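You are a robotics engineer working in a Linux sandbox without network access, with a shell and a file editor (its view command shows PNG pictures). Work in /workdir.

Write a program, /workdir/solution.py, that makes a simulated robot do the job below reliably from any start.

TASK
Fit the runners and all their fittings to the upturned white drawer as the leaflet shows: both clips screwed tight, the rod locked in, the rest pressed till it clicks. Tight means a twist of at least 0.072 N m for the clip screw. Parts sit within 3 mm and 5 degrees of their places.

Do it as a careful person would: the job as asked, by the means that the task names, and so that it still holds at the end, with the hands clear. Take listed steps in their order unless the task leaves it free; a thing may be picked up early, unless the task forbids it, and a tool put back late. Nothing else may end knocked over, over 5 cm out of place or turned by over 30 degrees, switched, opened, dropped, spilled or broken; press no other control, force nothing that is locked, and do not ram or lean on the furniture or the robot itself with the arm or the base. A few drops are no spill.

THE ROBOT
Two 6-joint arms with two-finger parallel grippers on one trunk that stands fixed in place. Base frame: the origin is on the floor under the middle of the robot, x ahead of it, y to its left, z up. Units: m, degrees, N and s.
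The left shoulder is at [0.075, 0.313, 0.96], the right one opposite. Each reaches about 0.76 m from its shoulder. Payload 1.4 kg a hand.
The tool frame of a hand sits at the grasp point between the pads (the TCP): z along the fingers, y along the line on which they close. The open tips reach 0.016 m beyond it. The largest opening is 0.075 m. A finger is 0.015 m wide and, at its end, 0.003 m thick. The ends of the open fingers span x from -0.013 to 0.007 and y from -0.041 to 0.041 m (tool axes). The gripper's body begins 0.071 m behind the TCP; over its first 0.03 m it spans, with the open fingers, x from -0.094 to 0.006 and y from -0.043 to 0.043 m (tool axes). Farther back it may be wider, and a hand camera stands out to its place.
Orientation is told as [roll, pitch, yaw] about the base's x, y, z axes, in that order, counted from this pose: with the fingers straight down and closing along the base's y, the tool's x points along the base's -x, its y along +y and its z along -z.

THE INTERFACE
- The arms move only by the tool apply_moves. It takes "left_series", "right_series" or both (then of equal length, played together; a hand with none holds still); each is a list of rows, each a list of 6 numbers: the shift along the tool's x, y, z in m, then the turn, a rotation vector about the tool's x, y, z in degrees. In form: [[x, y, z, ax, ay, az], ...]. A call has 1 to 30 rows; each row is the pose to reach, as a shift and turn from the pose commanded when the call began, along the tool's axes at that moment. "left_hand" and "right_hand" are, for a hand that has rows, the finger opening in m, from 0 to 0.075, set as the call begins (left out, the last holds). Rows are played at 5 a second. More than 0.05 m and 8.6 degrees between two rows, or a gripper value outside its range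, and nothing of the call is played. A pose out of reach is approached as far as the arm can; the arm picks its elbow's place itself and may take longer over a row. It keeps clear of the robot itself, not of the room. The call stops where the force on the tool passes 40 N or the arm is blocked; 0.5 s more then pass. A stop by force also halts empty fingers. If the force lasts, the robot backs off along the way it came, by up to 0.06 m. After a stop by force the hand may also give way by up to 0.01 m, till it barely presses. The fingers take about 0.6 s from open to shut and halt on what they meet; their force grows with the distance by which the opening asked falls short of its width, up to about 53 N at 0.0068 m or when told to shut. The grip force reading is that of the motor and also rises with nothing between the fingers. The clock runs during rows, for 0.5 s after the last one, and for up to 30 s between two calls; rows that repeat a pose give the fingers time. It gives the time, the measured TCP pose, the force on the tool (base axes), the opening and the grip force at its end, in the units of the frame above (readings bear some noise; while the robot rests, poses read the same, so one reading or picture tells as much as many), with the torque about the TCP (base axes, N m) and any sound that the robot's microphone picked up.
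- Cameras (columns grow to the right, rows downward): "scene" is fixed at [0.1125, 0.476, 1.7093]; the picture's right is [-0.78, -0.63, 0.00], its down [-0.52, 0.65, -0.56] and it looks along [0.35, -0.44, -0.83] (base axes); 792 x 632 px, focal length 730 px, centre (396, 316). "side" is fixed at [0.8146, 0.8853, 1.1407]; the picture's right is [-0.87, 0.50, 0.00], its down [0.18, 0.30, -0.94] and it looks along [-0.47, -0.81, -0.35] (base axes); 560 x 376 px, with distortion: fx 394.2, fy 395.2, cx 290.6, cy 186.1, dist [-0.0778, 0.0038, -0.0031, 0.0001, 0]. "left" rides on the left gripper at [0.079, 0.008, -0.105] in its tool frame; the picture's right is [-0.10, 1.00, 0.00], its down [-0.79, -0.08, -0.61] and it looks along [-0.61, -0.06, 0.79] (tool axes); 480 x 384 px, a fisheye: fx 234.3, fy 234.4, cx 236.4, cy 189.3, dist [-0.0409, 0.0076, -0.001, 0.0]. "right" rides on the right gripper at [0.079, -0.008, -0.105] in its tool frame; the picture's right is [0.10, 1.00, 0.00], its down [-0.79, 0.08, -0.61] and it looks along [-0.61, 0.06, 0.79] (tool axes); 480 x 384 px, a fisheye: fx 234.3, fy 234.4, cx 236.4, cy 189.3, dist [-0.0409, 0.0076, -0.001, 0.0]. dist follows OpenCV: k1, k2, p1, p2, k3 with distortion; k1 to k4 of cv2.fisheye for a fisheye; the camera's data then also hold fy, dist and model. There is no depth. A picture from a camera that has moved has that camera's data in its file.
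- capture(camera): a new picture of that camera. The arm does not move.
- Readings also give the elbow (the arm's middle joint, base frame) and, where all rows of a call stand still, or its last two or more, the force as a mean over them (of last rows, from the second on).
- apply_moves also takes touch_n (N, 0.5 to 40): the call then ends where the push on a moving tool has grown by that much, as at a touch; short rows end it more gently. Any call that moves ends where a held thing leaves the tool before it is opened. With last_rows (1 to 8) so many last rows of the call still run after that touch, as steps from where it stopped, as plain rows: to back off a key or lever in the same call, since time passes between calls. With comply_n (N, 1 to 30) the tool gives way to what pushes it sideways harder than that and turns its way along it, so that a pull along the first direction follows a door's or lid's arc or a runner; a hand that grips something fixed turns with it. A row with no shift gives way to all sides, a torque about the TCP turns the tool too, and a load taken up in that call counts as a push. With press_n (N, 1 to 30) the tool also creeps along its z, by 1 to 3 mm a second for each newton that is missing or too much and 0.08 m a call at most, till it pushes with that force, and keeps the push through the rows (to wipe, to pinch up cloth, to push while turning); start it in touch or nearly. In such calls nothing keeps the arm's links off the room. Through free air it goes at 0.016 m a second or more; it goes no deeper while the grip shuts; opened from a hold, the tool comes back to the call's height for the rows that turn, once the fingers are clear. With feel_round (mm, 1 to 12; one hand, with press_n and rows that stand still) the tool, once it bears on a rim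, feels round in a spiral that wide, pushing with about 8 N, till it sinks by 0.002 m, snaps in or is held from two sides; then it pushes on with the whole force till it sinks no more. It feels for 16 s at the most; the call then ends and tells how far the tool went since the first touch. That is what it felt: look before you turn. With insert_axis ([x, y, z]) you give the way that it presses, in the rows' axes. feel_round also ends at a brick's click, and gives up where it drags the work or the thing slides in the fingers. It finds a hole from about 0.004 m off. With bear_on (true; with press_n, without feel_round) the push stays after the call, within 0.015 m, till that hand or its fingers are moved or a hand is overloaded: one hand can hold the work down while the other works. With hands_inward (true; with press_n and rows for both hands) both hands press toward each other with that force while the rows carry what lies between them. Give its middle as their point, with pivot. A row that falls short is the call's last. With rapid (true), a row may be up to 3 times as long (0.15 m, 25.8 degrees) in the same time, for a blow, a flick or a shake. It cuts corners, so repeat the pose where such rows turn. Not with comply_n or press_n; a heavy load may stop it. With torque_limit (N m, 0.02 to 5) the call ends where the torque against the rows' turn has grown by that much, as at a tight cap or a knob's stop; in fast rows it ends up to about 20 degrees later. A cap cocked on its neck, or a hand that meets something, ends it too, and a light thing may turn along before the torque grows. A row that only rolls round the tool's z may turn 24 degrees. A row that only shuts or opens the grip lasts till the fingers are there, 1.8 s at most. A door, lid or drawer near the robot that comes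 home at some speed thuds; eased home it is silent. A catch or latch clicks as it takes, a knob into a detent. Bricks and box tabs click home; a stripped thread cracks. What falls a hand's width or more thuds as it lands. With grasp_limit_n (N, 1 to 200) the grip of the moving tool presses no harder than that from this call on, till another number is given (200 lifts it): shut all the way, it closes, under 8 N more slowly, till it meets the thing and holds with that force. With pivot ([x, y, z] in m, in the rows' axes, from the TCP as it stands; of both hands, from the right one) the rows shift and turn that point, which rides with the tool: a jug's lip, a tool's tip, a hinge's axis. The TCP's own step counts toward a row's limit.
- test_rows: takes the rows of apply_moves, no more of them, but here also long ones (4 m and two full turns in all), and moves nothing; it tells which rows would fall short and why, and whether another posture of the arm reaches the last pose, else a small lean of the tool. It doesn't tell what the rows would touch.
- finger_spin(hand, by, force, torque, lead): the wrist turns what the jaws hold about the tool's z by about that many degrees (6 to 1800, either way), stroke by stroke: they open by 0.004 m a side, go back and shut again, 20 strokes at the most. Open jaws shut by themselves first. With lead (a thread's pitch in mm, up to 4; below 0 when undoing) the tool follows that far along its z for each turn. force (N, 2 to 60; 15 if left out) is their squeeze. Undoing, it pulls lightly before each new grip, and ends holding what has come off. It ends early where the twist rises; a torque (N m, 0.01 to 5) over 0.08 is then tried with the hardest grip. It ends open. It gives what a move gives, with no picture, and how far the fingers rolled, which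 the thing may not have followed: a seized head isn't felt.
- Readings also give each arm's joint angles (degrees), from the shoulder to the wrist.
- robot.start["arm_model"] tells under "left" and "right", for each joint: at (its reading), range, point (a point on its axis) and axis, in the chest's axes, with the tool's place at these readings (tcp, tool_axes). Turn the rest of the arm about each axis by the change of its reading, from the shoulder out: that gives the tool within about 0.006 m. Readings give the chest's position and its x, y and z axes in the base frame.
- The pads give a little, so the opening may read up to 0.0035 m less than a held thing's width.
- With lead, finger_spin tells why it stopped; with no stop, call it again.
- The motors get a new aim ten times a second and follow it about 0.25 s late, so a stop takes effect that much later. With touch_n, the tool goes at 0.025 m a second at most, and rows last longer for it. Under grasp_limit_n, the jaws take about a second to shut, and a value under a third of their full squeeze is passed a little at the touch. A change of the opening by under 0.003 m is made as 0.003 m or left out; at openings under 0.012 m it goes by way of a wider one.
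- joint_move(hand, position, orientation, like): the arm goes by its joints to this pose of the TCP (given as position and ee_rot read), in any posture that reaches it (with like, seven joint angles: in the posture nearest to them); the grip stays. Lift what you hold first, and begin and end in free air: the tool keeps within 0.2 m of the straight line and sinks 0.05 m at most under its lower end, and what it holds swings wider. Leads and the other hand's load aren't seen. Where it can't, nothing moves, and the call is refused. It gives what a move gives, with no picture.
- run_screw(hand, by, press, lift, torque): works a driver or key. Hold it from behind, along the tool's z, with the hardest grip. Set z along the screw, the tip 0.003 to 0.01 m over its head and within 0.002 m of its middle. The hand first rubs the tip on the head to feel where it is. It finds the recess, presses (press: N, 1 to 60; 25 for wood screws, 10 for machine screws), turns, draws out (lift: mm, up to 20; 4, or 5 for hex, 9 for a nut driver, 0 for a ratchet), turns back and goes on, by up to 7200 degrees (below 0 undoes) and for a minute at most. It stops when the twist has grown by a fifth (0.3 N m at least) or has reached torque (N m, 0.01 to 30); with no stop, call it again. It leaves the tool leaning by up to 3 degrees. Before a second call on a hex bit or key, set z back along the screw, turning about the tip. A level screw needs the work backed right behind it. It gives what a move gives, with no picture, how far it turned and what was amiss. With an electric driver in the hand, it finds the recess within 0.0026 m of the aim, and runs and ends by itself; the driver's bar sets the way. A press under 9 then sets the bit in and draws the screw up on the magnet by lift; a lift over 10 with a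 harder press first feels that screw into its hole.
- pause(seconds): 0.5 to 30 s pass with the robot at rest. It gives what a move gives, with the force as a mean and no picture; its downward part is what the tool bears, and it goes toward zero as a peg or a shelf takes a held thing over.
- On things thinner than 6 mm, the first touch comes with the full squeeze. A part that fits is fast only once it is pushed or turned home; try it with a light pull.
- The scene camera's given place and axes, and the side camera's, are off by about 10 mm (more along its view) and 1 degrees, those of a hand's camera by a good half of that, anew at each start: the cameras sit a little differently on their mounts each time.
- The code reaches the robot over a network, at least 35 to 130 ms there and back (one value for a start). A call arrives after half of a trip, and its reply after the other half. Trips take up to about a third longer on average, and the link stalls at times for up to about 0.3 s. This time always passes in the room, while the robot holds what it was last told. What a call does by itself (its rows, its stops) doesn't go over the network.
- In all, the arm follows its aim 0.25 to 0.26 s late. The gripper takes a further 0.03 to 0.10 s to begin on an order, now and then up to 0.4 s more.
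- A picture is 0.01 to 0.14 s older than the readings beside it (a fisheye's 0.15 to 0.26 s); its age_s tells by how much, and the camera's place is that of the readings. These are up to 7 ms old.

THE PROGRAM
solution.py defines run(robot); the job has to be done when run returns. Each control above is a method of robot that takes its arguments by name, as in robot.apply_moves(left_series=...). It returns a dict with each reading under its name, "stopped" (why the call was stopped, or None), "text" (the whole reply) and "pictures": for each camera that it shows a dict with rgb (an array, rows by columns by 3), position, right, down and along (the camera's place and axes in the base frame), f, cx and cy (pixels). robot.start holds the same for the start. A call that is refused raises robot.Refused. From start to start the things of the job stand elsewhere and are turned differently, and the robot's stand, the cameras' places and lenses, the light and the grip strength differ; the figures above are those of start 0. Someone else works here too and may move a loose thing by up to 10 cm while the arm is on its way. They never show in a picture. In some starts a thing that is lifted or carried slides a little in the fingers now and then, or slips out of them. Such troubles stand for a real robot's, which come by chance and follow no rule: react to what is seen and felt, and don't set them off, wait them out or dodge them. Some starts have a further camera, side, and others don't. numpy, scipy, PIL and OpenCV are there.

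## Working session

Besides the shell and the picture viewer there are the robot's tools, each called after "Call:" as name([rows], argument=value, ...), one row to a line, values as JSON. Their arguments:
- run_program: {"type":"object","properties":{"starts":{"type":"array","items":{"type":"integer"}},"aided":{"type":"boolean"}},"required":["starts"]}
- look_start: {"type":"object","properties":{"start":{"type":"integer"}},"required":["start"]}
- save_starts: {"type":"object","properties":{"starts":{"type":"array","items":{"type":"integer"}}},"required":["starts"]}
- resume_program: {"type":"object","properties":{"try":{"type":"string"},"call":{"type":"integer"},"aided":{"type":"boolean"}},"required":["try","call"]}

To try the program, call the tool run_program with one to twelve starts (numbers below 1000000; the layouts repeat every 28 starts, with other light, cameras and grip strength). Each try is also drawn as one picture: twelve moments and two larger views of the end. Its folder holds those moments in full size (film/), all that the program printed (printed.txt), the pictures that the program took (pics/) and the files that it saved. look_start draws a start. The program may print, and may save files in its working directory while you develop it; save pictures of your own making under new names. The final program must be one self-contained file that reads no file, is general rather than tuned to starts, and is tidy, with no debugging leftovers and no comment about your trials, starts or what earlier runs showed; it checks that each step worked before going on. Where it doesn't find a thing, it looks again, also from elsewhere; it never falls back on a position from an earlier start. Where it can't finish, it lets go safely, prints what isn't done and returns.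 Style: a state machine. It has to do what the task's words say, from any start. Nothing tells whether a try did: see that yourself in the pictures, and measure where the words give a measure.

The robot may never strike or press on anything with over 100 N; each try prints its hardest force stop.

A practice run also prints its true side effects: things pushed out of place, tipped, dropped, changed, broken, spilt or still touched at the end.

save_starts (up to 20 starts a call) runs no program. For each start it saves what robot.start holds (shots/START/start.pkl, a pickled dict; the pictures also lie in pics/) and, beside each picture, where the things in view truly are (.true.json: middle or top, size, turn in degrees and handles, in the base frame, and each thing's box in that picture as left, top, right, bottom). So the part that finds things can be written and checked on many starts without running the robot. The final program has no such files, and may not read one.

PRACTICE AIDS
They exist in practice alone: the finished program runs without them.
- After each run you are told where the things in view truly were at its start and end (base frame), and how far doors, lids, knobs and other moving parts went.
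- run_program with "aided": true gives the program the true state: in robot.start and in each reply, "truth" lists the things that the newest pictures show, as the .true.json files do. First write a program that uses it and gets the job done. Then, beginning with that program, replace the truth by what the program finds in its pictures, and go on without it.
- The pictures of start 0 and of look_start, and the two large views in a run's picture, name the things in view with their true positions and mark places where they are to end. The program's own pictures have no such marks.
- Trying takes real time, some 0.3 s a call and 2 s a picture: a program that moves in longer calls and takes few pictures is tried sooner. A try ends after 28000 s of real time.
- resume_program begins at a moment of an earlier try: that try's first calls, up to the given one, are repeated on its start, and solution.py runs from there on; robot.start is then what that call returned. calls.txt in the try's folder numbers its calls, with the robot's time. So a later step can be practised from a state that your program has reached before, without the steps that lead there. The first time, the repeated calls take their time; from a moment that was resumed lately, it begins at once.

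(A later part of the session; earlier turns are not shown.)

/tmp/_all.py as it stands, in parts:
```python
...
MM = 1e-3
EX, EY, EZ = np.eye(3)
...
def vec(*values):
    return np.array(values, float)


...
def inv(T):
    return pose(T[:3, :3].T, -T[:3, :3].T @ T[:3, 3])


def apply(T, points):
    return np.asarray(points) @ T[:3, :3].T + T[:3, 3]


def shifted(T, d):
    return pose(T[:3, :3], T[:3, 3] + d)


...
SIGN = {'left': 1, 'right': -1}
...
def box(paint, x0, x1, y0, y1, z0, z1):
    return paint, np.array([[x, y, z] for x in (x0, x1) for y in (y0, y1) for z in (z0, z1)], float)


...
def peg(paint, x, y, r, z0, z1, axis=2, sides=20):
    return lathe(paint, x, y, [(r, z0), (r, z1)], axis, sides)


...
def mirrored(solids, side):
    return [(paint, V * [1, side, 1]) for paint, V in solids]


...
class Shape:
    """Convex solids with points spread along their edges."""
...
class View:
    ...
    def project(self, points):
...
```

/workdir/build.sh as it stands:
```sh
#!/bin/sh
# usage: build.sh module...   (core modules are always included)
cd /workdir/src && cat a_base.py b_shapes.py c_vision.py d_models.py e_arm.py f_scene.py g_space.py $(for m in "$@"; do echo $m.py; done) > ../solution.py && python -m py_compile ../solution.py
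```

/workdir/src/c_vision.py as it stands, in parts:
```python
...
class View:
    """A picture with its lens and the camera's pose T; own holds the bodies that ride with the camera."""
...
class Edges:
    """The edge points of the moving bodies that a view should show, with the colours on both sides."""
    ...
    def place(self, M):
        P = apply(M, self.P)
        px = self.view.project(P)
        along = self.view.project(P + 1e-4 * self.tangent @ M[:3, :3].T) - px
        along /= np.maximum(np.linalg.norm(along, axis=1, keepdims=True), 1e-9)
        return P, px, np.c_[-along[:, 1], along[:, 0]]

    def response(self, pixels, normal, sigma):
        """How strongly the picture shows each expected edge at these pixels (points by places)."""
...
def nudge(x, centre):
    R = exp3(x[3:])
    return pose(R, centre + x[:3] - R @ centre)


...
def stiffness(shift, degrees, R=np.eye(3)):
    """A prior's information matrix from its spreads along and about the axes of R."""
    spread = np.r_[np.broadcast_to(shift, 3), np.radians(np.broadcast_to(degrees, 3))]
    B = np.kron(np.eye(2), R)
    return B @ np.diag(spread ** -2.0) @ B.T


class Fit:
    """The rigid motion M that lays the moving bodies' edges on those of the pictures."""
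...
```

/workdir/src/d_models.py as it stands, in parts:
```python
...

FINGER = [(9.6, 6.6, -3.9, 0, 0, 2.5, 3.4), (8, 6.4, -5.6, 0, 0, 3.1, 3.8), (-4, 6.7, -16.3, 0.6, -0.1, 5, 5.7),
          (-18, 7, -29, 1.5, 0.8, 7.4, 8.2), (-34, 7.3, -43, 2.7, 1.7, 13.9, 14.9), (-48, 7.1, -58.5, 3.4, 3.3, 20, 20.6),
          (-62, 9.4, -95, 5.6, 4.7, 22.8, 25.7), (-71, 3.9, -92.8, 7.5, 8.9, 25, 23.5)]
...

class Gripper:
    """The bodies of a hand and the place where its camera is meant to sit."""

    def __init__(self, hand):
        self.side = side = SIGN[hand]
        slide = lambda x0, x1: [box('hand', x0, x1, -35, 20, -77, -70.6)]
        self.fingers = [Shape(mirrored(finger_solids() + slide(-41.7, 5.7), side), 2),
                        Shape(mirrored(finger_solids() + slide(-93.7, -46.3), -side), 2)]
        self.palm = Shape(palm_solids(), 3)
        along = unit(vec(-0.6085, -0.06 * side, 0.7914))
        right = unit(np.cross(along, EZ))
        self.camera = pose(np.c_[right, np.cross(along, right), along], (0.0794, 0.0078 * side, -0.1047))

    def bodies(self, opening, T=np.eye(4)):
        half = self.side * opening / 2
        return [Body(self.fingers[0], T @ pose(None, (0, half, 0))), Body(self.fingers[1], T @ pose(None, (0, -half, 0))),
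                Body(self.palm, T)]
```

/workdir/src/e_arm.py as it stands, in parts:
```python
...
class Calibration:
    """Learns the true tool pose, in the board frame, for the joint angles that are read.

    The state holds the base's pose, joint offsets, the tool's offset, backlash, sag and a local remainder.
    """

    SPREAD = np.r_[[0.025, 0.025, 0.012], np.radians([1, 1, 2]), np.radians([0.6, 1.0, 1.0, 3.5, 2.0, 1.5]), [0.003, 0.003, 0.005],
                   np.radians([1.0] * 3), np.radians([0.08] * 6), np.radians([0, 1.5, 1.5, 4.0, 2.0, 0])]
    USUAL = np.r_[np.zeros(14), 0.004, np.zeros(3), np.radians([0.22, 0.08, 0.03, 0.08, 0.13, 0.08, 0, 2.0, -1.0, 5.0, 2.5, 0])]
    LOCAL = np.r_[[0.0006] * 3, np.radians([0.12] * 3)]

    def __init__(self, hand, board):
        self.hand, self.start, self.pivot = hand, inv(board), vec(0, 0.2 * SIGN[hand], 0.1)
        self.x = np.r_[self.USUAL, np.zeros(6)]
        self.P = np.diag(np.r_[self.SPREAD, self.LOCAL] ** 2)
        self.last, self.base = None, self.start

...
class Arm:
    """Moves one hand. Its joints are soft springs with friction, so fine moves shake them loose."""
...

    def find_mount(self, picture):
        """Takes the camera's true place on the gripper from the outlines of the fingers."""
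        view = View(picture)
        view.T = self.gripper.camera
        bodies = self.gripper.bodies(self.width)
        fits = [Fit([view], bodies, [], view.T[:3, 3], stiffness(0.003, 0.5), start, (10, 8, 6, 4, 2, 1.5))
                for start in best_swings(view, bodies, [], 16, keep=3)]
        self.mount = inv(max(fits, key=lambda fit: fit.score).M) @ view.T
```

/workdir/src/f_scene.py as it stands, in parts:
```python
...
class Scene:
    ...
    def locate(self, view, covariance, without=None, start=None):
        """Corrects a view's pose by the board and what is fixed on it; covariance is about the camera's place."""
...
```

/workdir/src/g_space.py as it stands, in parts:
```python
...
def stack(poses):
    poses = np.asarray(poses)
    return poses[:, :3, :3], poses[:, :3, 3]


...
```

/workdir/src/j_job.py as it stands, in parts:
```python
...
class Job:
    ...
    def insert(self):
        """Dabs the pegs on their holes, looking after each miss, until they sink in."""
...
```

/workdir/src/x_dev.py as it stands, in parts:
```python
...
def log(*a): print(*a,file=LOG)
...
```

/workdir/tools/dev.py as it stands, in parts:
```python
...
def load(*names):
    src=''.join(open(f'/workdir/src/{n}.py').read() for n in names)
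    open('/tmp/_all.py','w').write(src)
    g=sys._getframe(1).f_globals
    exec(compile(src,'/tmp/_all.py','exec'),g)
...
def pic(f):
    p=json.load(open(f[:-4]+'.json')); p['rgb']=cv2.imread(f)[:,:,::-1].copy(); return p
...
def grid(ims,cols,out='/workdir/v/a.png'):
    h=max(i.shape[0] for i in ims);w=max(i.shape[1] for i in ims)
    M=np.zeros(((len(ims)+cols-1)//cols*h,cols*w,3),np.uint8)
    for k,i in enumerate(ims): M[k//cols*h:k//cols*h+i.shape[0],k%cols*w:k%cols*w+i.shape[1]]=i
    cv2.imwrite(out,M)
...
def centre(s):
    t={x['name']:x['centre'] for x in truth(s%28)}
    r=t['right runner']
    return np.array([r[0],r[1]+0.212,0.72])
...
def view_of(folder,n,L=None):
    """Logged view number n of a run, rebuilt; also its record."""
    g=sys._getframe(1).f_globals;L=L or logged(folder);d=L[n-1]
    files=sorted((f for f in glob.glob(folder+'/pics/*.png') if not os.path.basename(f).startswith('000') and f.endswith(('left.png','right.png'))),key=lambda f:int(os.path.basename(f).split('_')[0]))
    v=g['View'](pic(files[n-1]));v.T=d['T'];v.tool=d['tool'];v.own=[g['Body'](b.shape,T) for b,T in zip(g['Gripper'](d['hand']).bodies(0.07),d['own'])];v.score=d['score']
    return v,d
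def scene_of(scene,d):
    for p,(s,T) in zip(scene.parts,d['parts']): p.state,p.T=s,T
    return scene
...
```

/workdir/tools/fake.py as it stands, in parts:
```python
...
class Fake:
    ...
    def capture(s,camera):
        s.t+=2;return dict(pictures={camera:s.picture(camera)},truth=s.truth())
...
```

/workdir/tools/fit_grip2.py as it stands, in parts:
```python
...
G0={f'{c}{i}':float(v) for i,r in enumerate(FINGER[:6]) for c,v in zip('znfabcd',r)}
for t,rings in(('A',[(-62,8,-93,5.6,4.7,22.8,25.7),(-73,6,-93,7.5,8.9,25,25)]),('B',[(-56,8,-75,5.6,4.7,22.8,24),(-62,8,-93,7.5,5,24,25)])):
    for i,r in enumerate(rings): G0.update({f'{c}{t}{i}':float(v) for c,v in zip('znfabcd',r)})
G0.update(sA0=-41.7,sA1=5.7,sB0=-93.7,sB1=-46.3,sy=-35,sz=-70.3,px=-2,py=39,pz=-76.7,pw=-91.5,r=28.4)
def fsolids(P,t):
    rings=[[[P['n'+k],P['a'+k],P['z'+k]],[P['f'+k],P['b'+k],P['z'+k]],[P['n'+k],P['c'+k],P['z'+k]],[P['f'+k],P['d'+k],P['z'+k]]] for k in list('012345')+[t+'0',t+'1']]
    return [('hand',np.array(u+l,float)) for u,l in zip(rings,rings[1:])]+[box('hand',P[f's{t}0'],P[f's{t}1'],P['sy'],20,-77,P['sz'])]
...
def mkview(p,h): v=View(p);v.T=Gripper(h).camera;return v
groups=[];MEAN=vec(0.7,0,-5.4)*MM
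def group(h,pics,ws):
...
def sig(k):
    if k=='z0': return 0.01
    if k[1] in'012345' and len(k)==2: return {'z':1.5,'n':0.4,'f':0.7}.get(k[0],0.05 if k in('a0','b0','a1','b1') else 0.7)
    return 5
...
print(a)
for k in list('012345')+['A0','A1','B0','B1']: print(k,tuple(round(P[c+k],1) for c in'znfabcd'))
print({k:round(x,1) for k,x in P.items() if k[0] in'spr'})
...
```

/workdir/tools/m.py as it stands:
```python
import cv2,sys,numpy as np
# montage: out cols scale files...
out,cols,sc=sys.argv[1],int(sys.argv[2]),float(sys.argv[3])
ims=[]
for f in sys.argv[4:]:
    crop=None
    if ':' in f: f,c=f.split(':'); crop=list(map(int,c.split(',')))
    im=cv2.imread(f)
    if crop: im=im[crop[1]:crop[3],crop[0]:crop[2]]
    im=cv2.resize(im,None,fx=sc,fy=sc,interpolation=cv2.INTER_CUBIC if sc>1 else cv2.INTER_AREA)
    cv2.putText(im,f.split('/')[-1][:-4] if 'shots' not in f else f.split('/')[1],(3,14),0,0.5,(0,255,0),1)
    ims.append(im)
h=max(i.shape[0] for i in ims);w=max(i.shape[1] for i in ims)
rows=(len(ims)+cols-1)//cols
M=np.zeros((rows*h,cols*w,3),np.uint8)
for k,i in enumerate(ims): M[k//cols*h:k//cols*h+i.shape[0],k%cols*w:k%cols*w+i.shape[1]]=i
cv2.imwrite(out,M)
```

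View /workdir/v/a.png

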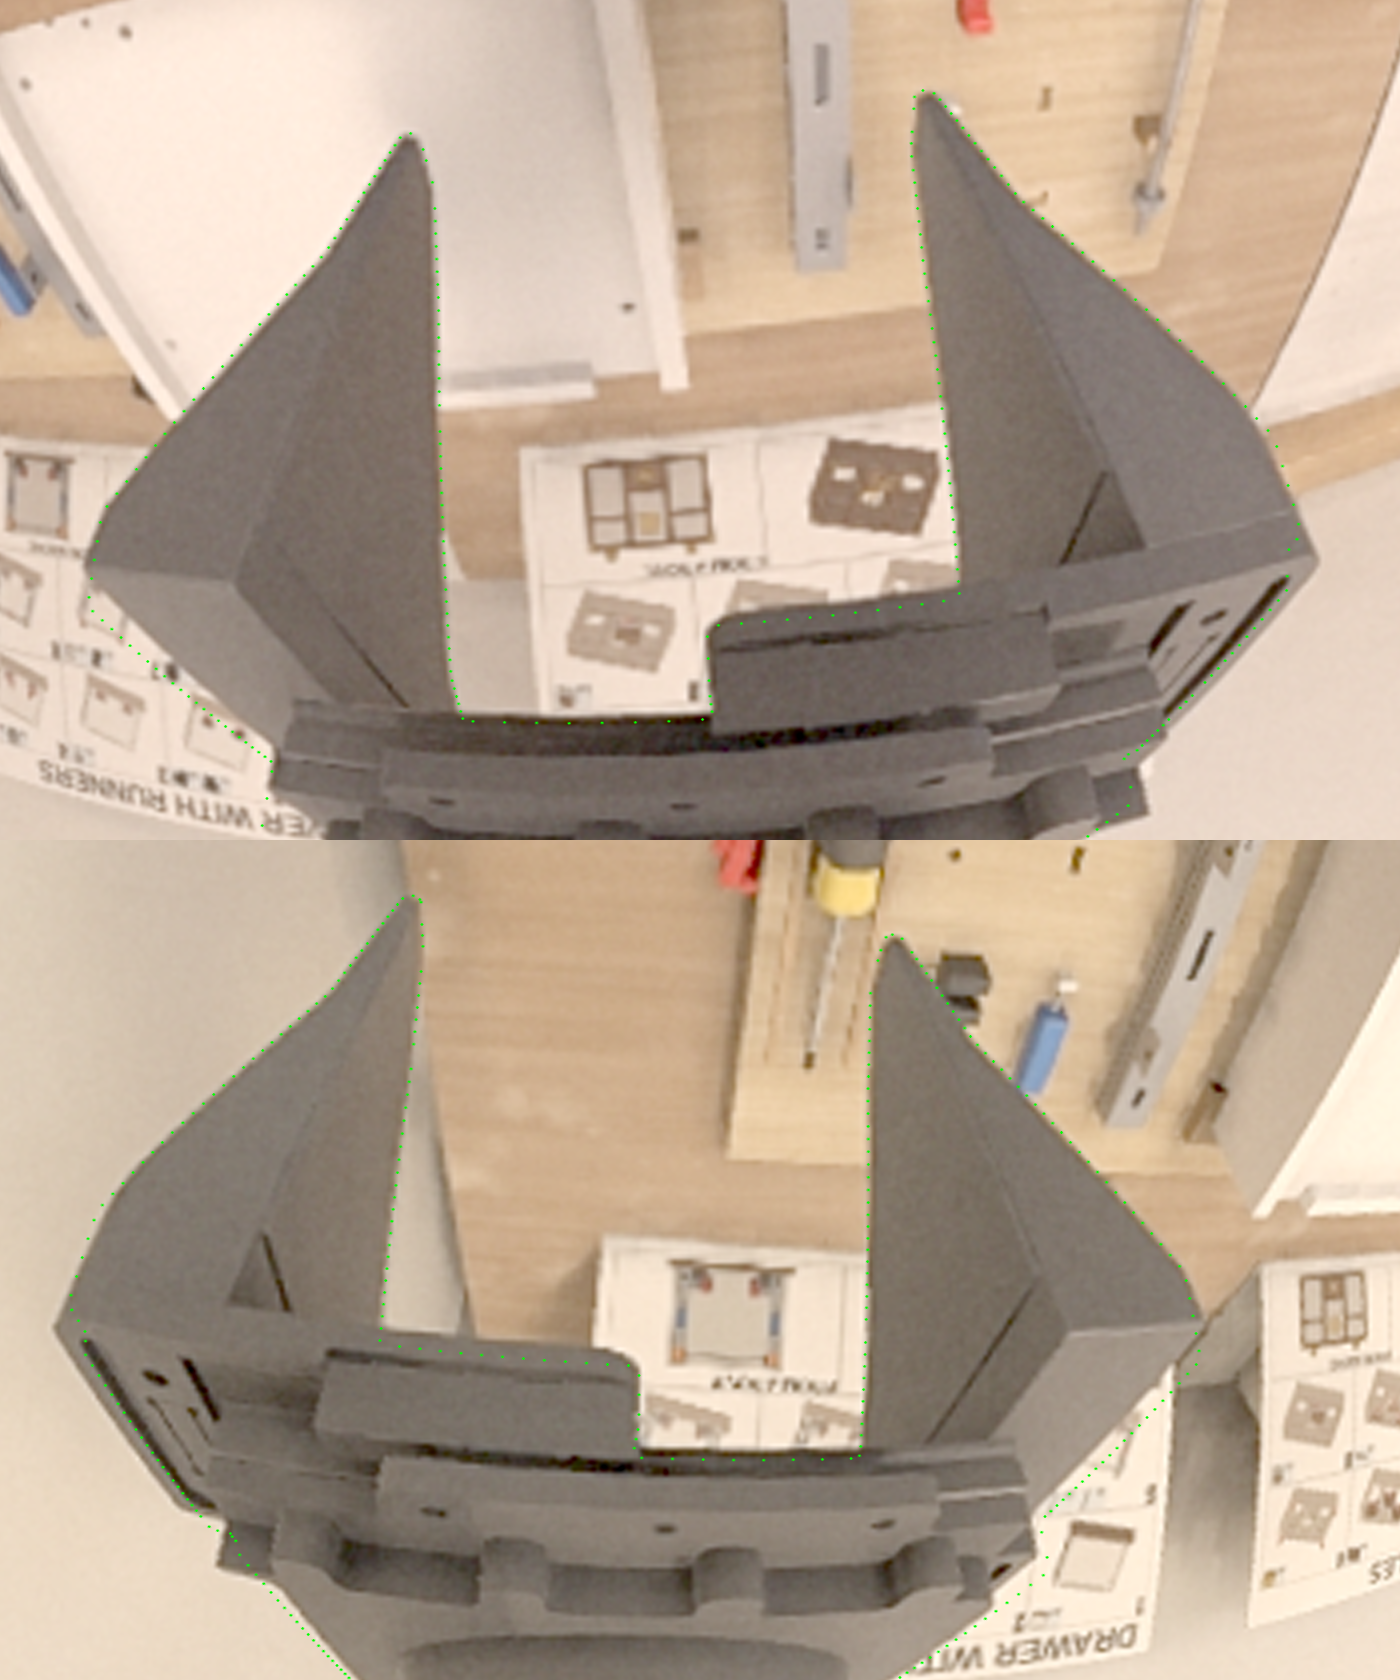

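```bash
cd /workdir && sed -i "s/if k\[1\] in'012345' and len(k)==2/if len(k)==2 and k[1] in'012345'/" tools/fit_grip2.py && OMP_NUM_THREADS=1 python tools/fit_grip2.py
```

```text
(np.float64(0.7460942954785119), 68)
0 (9.6, 6.8, -3.9, 0.0, -0.0, 2.5, 3.4)
1 (8.1, 6.5, -5.4, -0.0, 0.0, 3.2, 3.8)
2 (-4.3, 6.7, -16.5, 0.6, 0.0, 5.2, 5.7)
3 (-17.4, 6.9, -28.9, 1.5, 0.9, 7.5, 8.2)
4 (-33.9, 7.2, -43.1, 2.7, 1.8, 14.1, 14.9)
5 (-47.2, 7.1, -58.0, 3.4, 3.3, 19.8, 20.6)
A0 (-55.4, 6.2, -93.0, 5.6, 4.7, 23.8, 25.7)
A1 (-74.9, 4.6, -83.2, 7.5, 8.9, 25.1, 17.1)
B0 (-58.8, 7.2, -76.9, 5.6, 3.0, 24.5, 24.0)
B1 (-62.1, 7.2, -92.9, 7.5, 5.0, 25.4, 22.6)
{'sA0': -33.8, 'sA1': 7.5, 'sB0': -93.7, 'sB1': -46.3, 'sy': -35.0, 'sz': -69.5, 'px': 0.0, 'py': 37.0, 'pz': -76.0, 'pw': -91.3, 'r': 28.9}
[-0.269  -0.581   0.1075] [-0.0484 -0.0682 -0.0643] [2.839  3.1254 7.2227] [0.3545 0.3136 0.3386] [0.6701 0.7099 0.7295 0.7397 0.7497 0.7555 0.7619 0.7683 0.7848]
```

View /workdir/v/a.png

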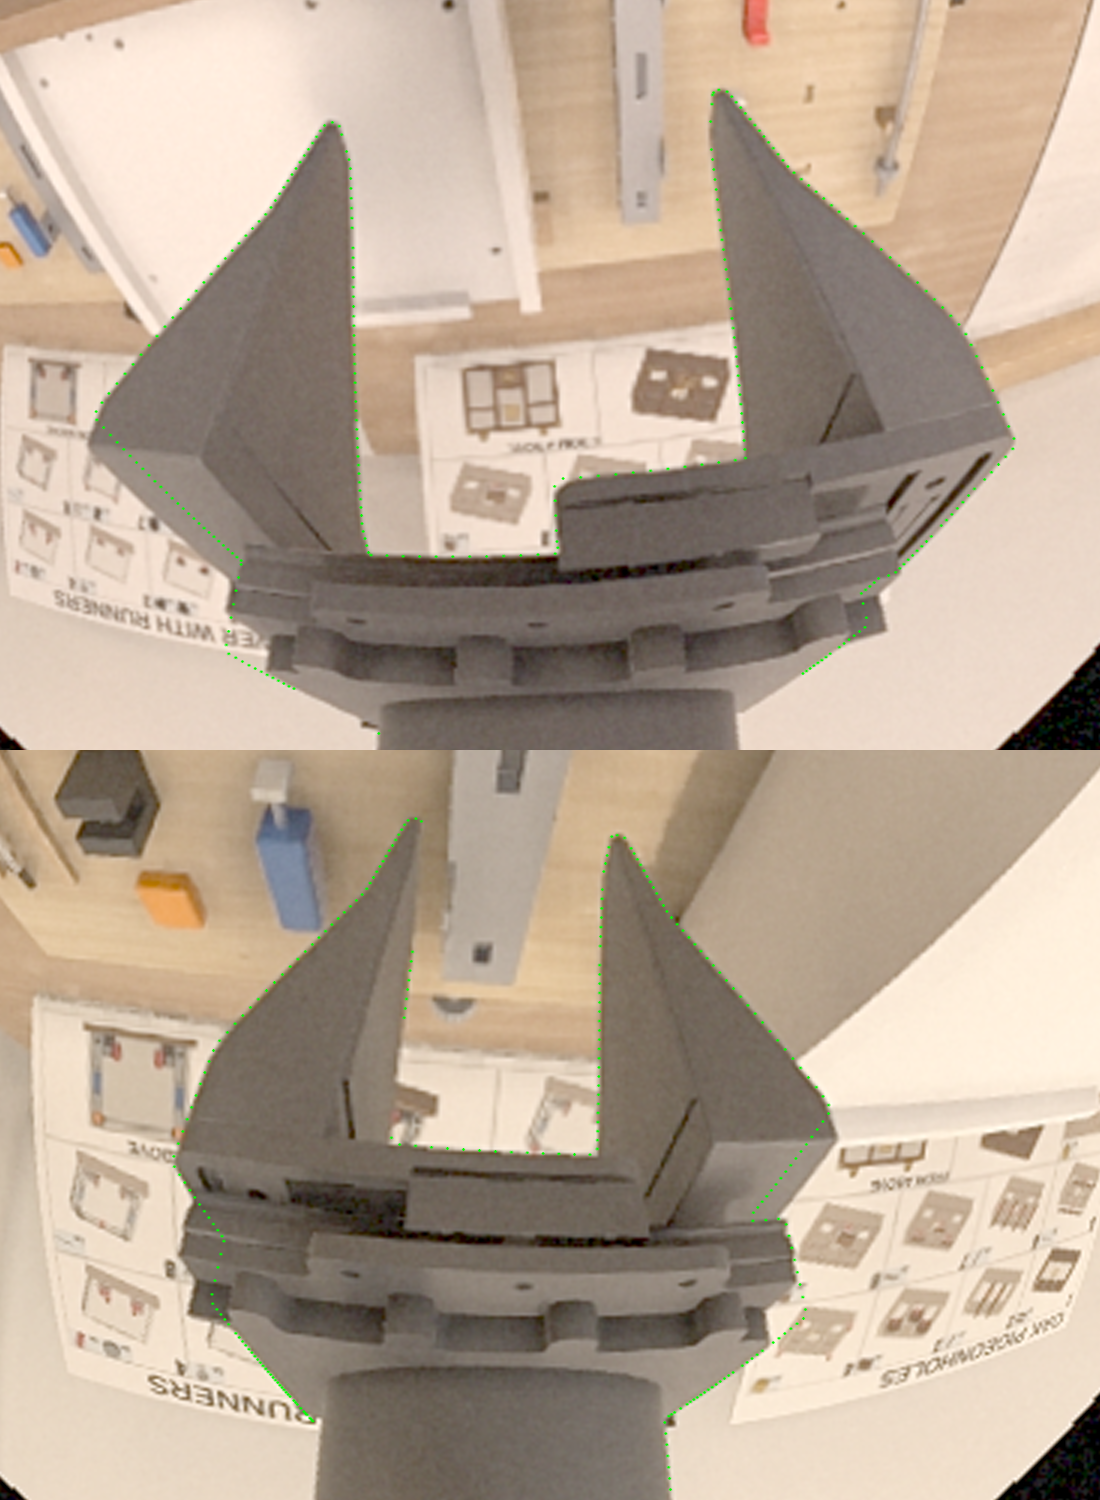

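```bash
cd /workdir && python - <<'E'
s=open('tools/fit_grip2.py').read()
a=s.index("for t,rings in((");b=s.index("G0.update(sA0")
s=s[:a]+"for k,r in(('6',(-57,6.6,-80,5.6,4,24.2,24.5)),('A',(-75,5,-90,7.5,8.9,25.2,20)),('B',(-66,6,-90,7.5,6,25.2,24))): G0.update({c+k:float(v) for c,v in zip('znfabcd',r)})\n"+s[b:]
s=s.replace("list('012345')+[t+'0',t+'1']","'0123456'+t").replace("list('012345')+['A0','A1','B0','B1']","'0123456AB'").replace("sA0=-41.7,sA1=5.7","sA0=-38,sA1=7.5").replace("sz=-70.3,px=-2,py=39,pz=-76.7","sz=-69.5,px=0,py=37,pz=-76")
s=s.replace("MEAN=vec(0.7,0,-5.4)","MEAN=vec(0.5,0,-5.3)")
open('tools/fit_grip2.py','w').write(s)
E
OMP_NUM_THREADS=1 python tools/fit_grip2.py
```

```text
(np.float64(0.8023729809774229), 68)
0 (9.6, 6.8, -3.9, 0.0, -0.0, 2.5, 3.4)
1 (8.2, 6.5, -5.4, -0.0, 0.0, 3.1, 3.8)
2 (-4.3, 6.7, -16.5, 0.6, -0.0, 5.2, 5.7)
3 (-17.3, 6.9, -28.9, 1.5, 0.9, 7.5, 8.2)
4 (-33.7, 7.1, -43.1, 2.7, 1.8, 14.1, 14.9)
5 (-46.7, 7.0, -58.0, 3.4, 3.4, 19.7, 20.6)
6 (-55.9, 7.6, -80.4, 5.6, 4.9, 22.8, 24.5)
A (-74.4, 4.0, -72.9, 7.5, 8.9, 25.4, 22.3)
B (-67.6, 8.2, -90.0, 7.5, 6.0, 24.6, 24.6)
{'sA0': -33.4, 'sA1': 7.7, 'sB0': -93.7, 'sB1': -46.3, 'sy': -35.0, 'sz': -69.5, 'px': -0.0, 'py': 36.9, 'pz': -75.9, 'pw': -91.3, 'r': 28.8}
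[-0.1077 -0.5799  0.1094] [-0.0267 -0.0623 -0.0757] [2.8136 3.1235 7.21  ] [0.3481 0.3075 0.3409] [0.734  0.7738 0.7873 0.7945 0.7996 0.8077 0.8169 0.8299 0.8399]
```

```bash
cd /workdir && python - <<'E'
s=open('src/d_models.py').read()
a=s.index("FINGER = [");b=s.index("class Gripper")
s=s[:a]+'''FINGER = [(9.6, 6.8, -3.9, 0, 0, 2.5, 3.4), (8.2, 6.5, -5.4, 0, 0, 3.1, 3.8), (-4.3, 6.7, -16.5, 0.6, 0, 5.2, 5.7),
          (-17.3, 6.9, -28.9, 1.5, 0.9, 7.5, 8.2), (-33.7, 7.1, -43.1, 2.7, 1.8, 14.1, 14.9),
          (-46.7, 7, -58, 3.4, 3.4, 19.7, 20.6), (-55.9, 7.6, -80.4, 5.6, 4.9, 22.8, 24.5), (-67.6, 8.2, -92, 7.5, 6, 24.6, 24.6)]
LONG_FINGER = FINGER[:-1] + [(-74.4, 4, -73, 7.5, 8.9, 25.4, 22.3)]
TIP, WIDEST = 10.8 * MM, 0.075


def finger_solids(profile, x0, x1):
    """A finger whose pad lies in the plane y = 0, and its slide."""
    rings = [[[near, a, z], [far, b, z], [near, c, z], [far, d, z]] for z, near, far, a, b, c, d in profile]
    return [('hand', np.array(upper + lower, float)) for upper, lower in zip(rings, rings[1:])] + [box('hand', x0, x1, -35, 20, -77, -69.5)]


def palm_solids():
    return [box('hand', -84, 0, -36.9, 36.9, -91.3, -75.9), peg('hand', -44, 0, 28.8, -165, -91.5, sides=12)]


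'''+s[b:]
a=s.index("        slide = lambda x0");b=s.index("        self.palm = Shape")
s=s[:a]+'''        self.fingers = [Shape(mirrored(finger_solids(LONG_FINGER, -33.4, 7.7), side), 2),
                        Shape(mirrored(finger_solids(FINGER, -93.7, -46.3), -side), 2)]
'''+s[b:]
s=s.replace("(0.0794, 0.0078 * side, -0.1047)","(0.0798, 0.0078 * side, -0.11)")
open('src/d_models.py','w').write(s)
s=open('src/e_arm.py').read()
a=s.index("    def find_mount")
s=s[:a]+'''    def find_mount(self, picture):
        """Takes the camera's true place on the gripper from the outlines of the fingers; tells how well they fit."""
        view, bodies = View(picture), self.gripper.bodies(self.width)
        view.T = self.gripper.camera
        eye, prior = view.T[:3, 3], stiffness((0.004, 0.004, 0.009), 0.45, view.T[:3, :3])
        fit = max((Fit([view], bodies, [], eye, prior, start, (6, 4, 2.5, 1.5, 1.5)) for start in best_moves(view, bodies, eye, prior)),
                  key=lambda fit: fit.score)
        self.mount = inv(fit.M) @ view.T
        return fit.score
'''
s=s.replace("np.r_[np.zeros(14), 0.004,","np.r_[np.zeros(14), 0.005,")
open('src/e_arm.py','w').write(s)
s=open('src/c_vision.py').read()
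s=s.rstrip('\n')+'''


def best_moves(view, moving, centre, prior):
    """Some motions of the bodies that lay their edges on the picture's, found by trying ever nearer to the best ones."""
    edges, rng = Edges(view, moving, [], 120), np.random.default_rng(0)
    _, px, normal = edges.place(np.eye(4))
    flow = np.stack([(edges.place(nudge(1e-3 * e, centre))[1] - px) / 1e-3 for e in np.eye(6)], 1)
    best = np.zeros((1, 6))
    for size, sigma in ((1.0, 4), (0.3, 2.5), (0.15, 1.6)):
        tried = np.repeat(best, 4000 // len(best), 0) + size * rng.multivariate_normal(np.zeros(6), np.linalg.inv(prior), 4000)
        pure = edges.response(px[:, None] + tried @ flow, normal, sigma)[1]
        best = tried[np.argsort(-edges.weight @ (pure ** 2 / (pure ** 2 + (12 / sigma) ** 2)))[:40]]
    return [nudge(x, centre) for x in best[:9:4]]
'''
open('src/c_vision.py','w').write(s)
E
cat > tools/t1.py <<'E'
import sys;sys.path.insert(0,'/workdir/tools')
from dev import *
load('a_base','b_shapes','c_vision','d_models','e_arm','f_scene')
P,Ms=pickle.load(open('v/grip2.pkl','rb'));D=[];S=[];k=0
class A: pass
def mount(f,h):
    a=A();a.gripper=Gripper(h);a.width=0.075;s=Arm.find_mount(a,pic(f'{f}/pics/000_{h}.png'));return a.mount,s
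for f in [f'shots/{s}' for s in range(30)]+[f'runs/018_start{s}' for s in(53,55,66,83)]:
    for h in SIGN:
        m,s=mount(f,h);cam=Gripper(h).camera;cam0=shifted(cam,vec(.1,0,0)*MM);ref=inv(Ms[k])@cam0;k+=1
        D.append(apply(m@inv(ref),(0,0,.01))*1e3-(0,0,10));S.append(s)
D=np.array(D);print(D.mean(0),D.std(0),np.abs(D).max(0),D[-8:].round(1),np.sort(S)[::8])
m,_=mount('runs/018_start55','right');v,d=view_of('runs/018_start55',21);sc=scene_of(Scene(),d)
for n in('066','071'):
    w=View(pic(f'runs/019_start55/pics/{n}_right.png'));w.T=shifted(v.T,-0.015*EZ);w.own=Gripper('right').bodies(0.066,inv(m))
    fit,merit=sc.locate(w,np.linalg.inv(stiffness(0.008,2)));tool=inv(fit.M)@w.T@inv(m);print(merit,apply(tool,[(x,y,0.0108) for x in(-.004,.0065) for y in(-.034,.034)])*1e3)
E
OMP_NUM_THREADS=1 python tools/t1.py
```

```text
[ 0.0056  0.0072 -0.0031] [0.0363 0.029  0.0157] [0.0968 0.0968 0.0525] [[ 0.  -0.  -0. ]
 [ 0.1  0.  -0. ]
 [ 0.   0.   0. ]
 [ 0.1  0.  -0. ]
 [ 0.1 -0.  -0. ]
 [ 0.   0.   0.1]
 [ 0.  -0.1 -0. ]
 [ 0.1 -0.  -0. ]] [0.7492 0.7866 0.7969 0.8026 0.8152 0.8192 0.8271 0.8368 0.8524]
0.679918644486811 [[-114.0739 -313.6414   18.3805]
 [-114.4493 -245.6465   19.1288]
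 [-124.5727 -313.701    18.53  ]
 [-124.948  -245.7061   19.2783]]
0.6381737694012619 [[-113.4268 -313.626    18.0484]
 [-113.3108 -245.6261   18.0667]
 [-123.924  -313.6082   18.2884]
 [-123.8081 -245.6083   18.3067]]
```

```bash
cd /workdir && sed -i 's/TIP, WIDEST = 10.8/TIP, WIDEST = 10.9/' src/d_models.py && cat > src/x_e1.py <<'E'
def run(robot):
    log(robot.start['text'][:1500]);robot.capture(camera='scene')
E
sh build.sh x_dev x_e1
```

```text
(no output)
```

Call:
resume_program(try="018_start66", call=21)

```text
start 66: the program ran to its end; ended at 40 s after 1 calls; force stops 0; side effects: none; picture: runs/020_start66/film.png
truly, at the start (base frame, m): left locking clip middle [0.338, 0.22, 0.741], turned -90.0 degrees; right locking clip middle [0.338, -0.35, 0.741], turned -90.0 degrees; pinion rod middle [0.453, 0.33, 0.756], turned 0.0 degrees; clip screw middle [0.318, 0.28, 0.739], turned -90.0 degrees; release lever middle [0.422, 0.22, 0.743], turned -90.0 degrees; height wheel middle [0.373, 0.28, 0.739], turned -90.0 degrees; left runner middle [0.453, 0.147, 0.754], turned -90.0 degrees; end buffer middle [0.428, 0.28, 0.741], turned -90.0 degrees; soft close damper middle [0.519, 0.21, 0.743], turned -90.0 degrees; white rod bearing middle [0.493, 0.265, 0.746], turned -90.0 degrees; rod lock middle [0.496, 0.379, 0.727], turned -1.0 degrees; clip screw middle [0.318, -0.41, 0.739], turned -90.0 degrees; release lever middle [0.422, -0.35, 0.743], turned -90.0 degrees; height wheel middle [0.265, -0.209, 0.731], turned -72.0 degrees; right runner middle [0.453, -0.277, 0.754], turned -90.0 degrees; end buffer middle [0.388, -0.51, 0.728], turned 17.0 degrees
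truly, at the end (base frame, m): left locking clip middle [0.338, 0.22, 0.741], turned -90.0 degrees; right locking clip middle [0.338, -0.35, 0.741], turned -90.0 degrees; pinion rod middle [0.453, 0.33, 0.756], turned 0.0 degrees; clip screw middle [0.318, 0.28, 0.739], turned -90.0 degrees; release lever middle [0.422, 0.22, 0.743], turned -90.0 degrees; height wheel middle [0.373, 0.28, 0.739], turned -90.0 degrees; left runner middle [0.453, 0.147, 0.754], turned -90.0 degrees; end buffer middle [0.428, 0.28, 0.741], turned -90.0 degrees; soft close damper middle [0.519, 0.21, 0.743], turned -90.0 degrees; white rod bearing middle [0.493, 0.265, 0.746], turned -90.0 degrees; rod lock middle [0.496, 0.379, 0.727], turned -1.0 degrees; clip screw middle [0.318, -0.41, 0.739], turned -90.0 degrees; release lever middle [0.422, -0.35, 0.743], turned -90.0 degrees; height wheel middle [0.265, -0.209, 0.731], turned -72.0 degrees; right runner middle [0.453, -0.277, 0.754], turned -90.0 degrees; end buffer middle [0.388, -0.51, 0.728], turned 17.0 degrees
```

```bash
cd /workdir && cat runs/020_start66/log.txt | cut -c1-250; python tools/m.py v/a.png 2 1 $(ls runs/020_start66/pics/*scene.png | tail -1) $(ls runs/020_start66/pics/*right.png | tail -1)
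```

```text
t: 39.8
left_position: [0.2687, 0.4215, 0.9685]
left_ee_rot: [0.0, 0.9, -0.5]
left_ft_force: [0.5, -0.1, 0.6]
left_moment: [0.03, 0.0, -0.02]
left_grip_width: 0.0751
left_grasp_force: 0.0
left_joint angles: [-25.4, 2.5, 0.0, 104.8, 73.5, 90.4, -25.8]
left_elbow: [0.089, 0.3141, 1.2241]
right_position: [0.3908, -0.5387, 0.7678]
right_ee_rot: [8.8, 12.3, -82.0]
right_ft_force: [3.2, -3.5, -0.1]
right_moment: [0.05, 0.0, 0.03]
right_grip_width: 0.0751
right_grasp_force: 0.0
right_joint angles: [-45.3, 54.3, 0.0, 78.2, 52.1, 75.6, 37.1]
right_elbow: [0.2249, -0.4672, 1.1141]
right joints allow a turn about the tool's z of: [80.0, -160.0]
the right forearm leant on something, up to 11 N
chest position: [0.0001, -0.0001, 0.96]
chest axes: [[1.0, 0.0, 0.0], [0.0, 1.0, 0.0], [0.0, 0.0, 1.0]]
stops so far: 1
stopped in row 5 (right hand): the arm was blocked; the commanded pose is now the measured onels: cannot access 'runs/020_start66/pics/*right.png': No such file or directory
```

View /workdir/v/a.png

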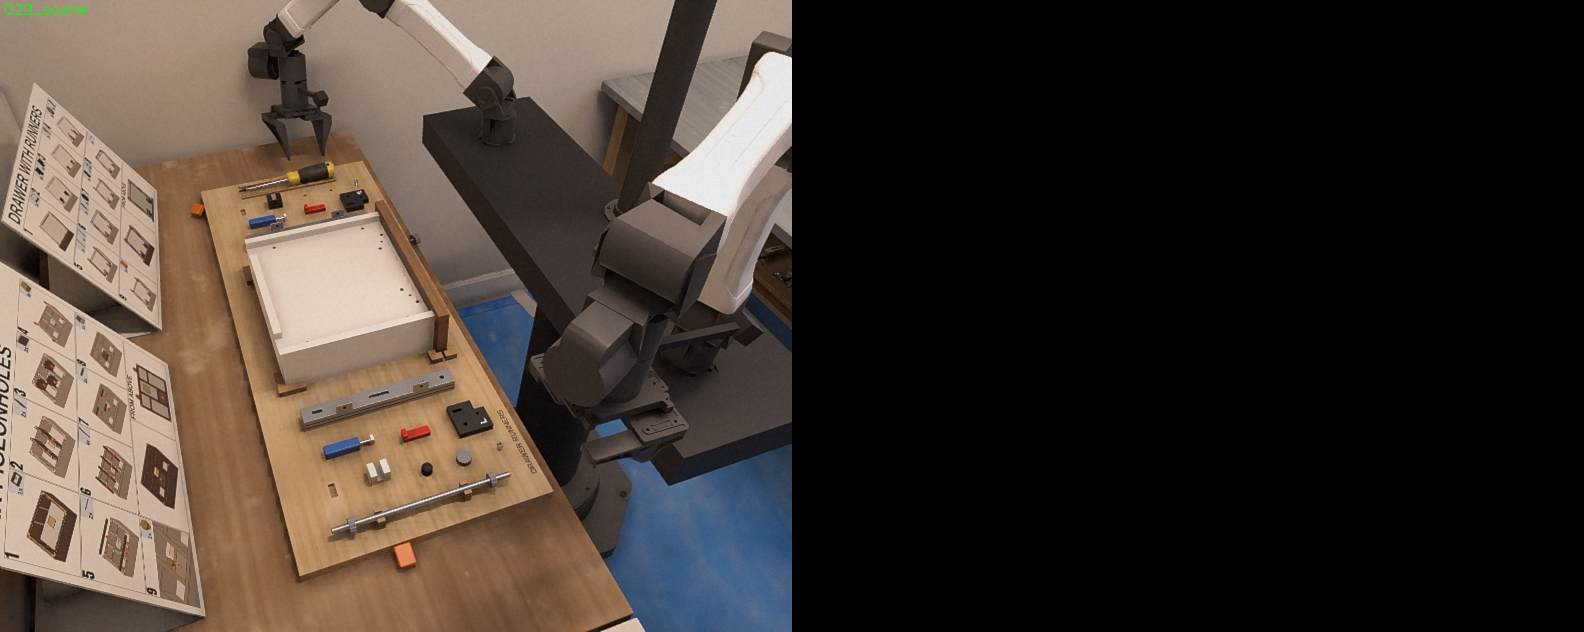

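```bash
cd /workdir && cat > tools/t1.py <<'E'
import sys;sys.path.insert(0,'/workdir/tools')
from dev import *
load('a_base','b_shapes','c_vision','d_models','e_arm','f_scene')
ims=[]
for s in(10,0,4,11,7,14):
    v=View(pic(f'shots/{s}/pics/000_scene.png'));c=centre(s);im=v.rgb.astype(np.uint8)[:,:,::-1].copy()
    for y,col in((-0.605,(0,255,0)),(-0.65,(0,0,255))):
        for z in(0,0.72):
            P=np.array([[x,c[1]+y,z] for x in np.arange(-0.4,1.0,0.02)])
            for p in v.project(P): cv2.circle(im,(int(p[0]),int(p[1])),1,col,-1)
    cv2.putText(im,f'{s} {c[:2].round(3)}',(10,30),0,0.8,(0,0,255),2);ims.append(im[:420,100:700])
grid(ims,3)
E
python tools/t1.py
```

```text
(no output)
```

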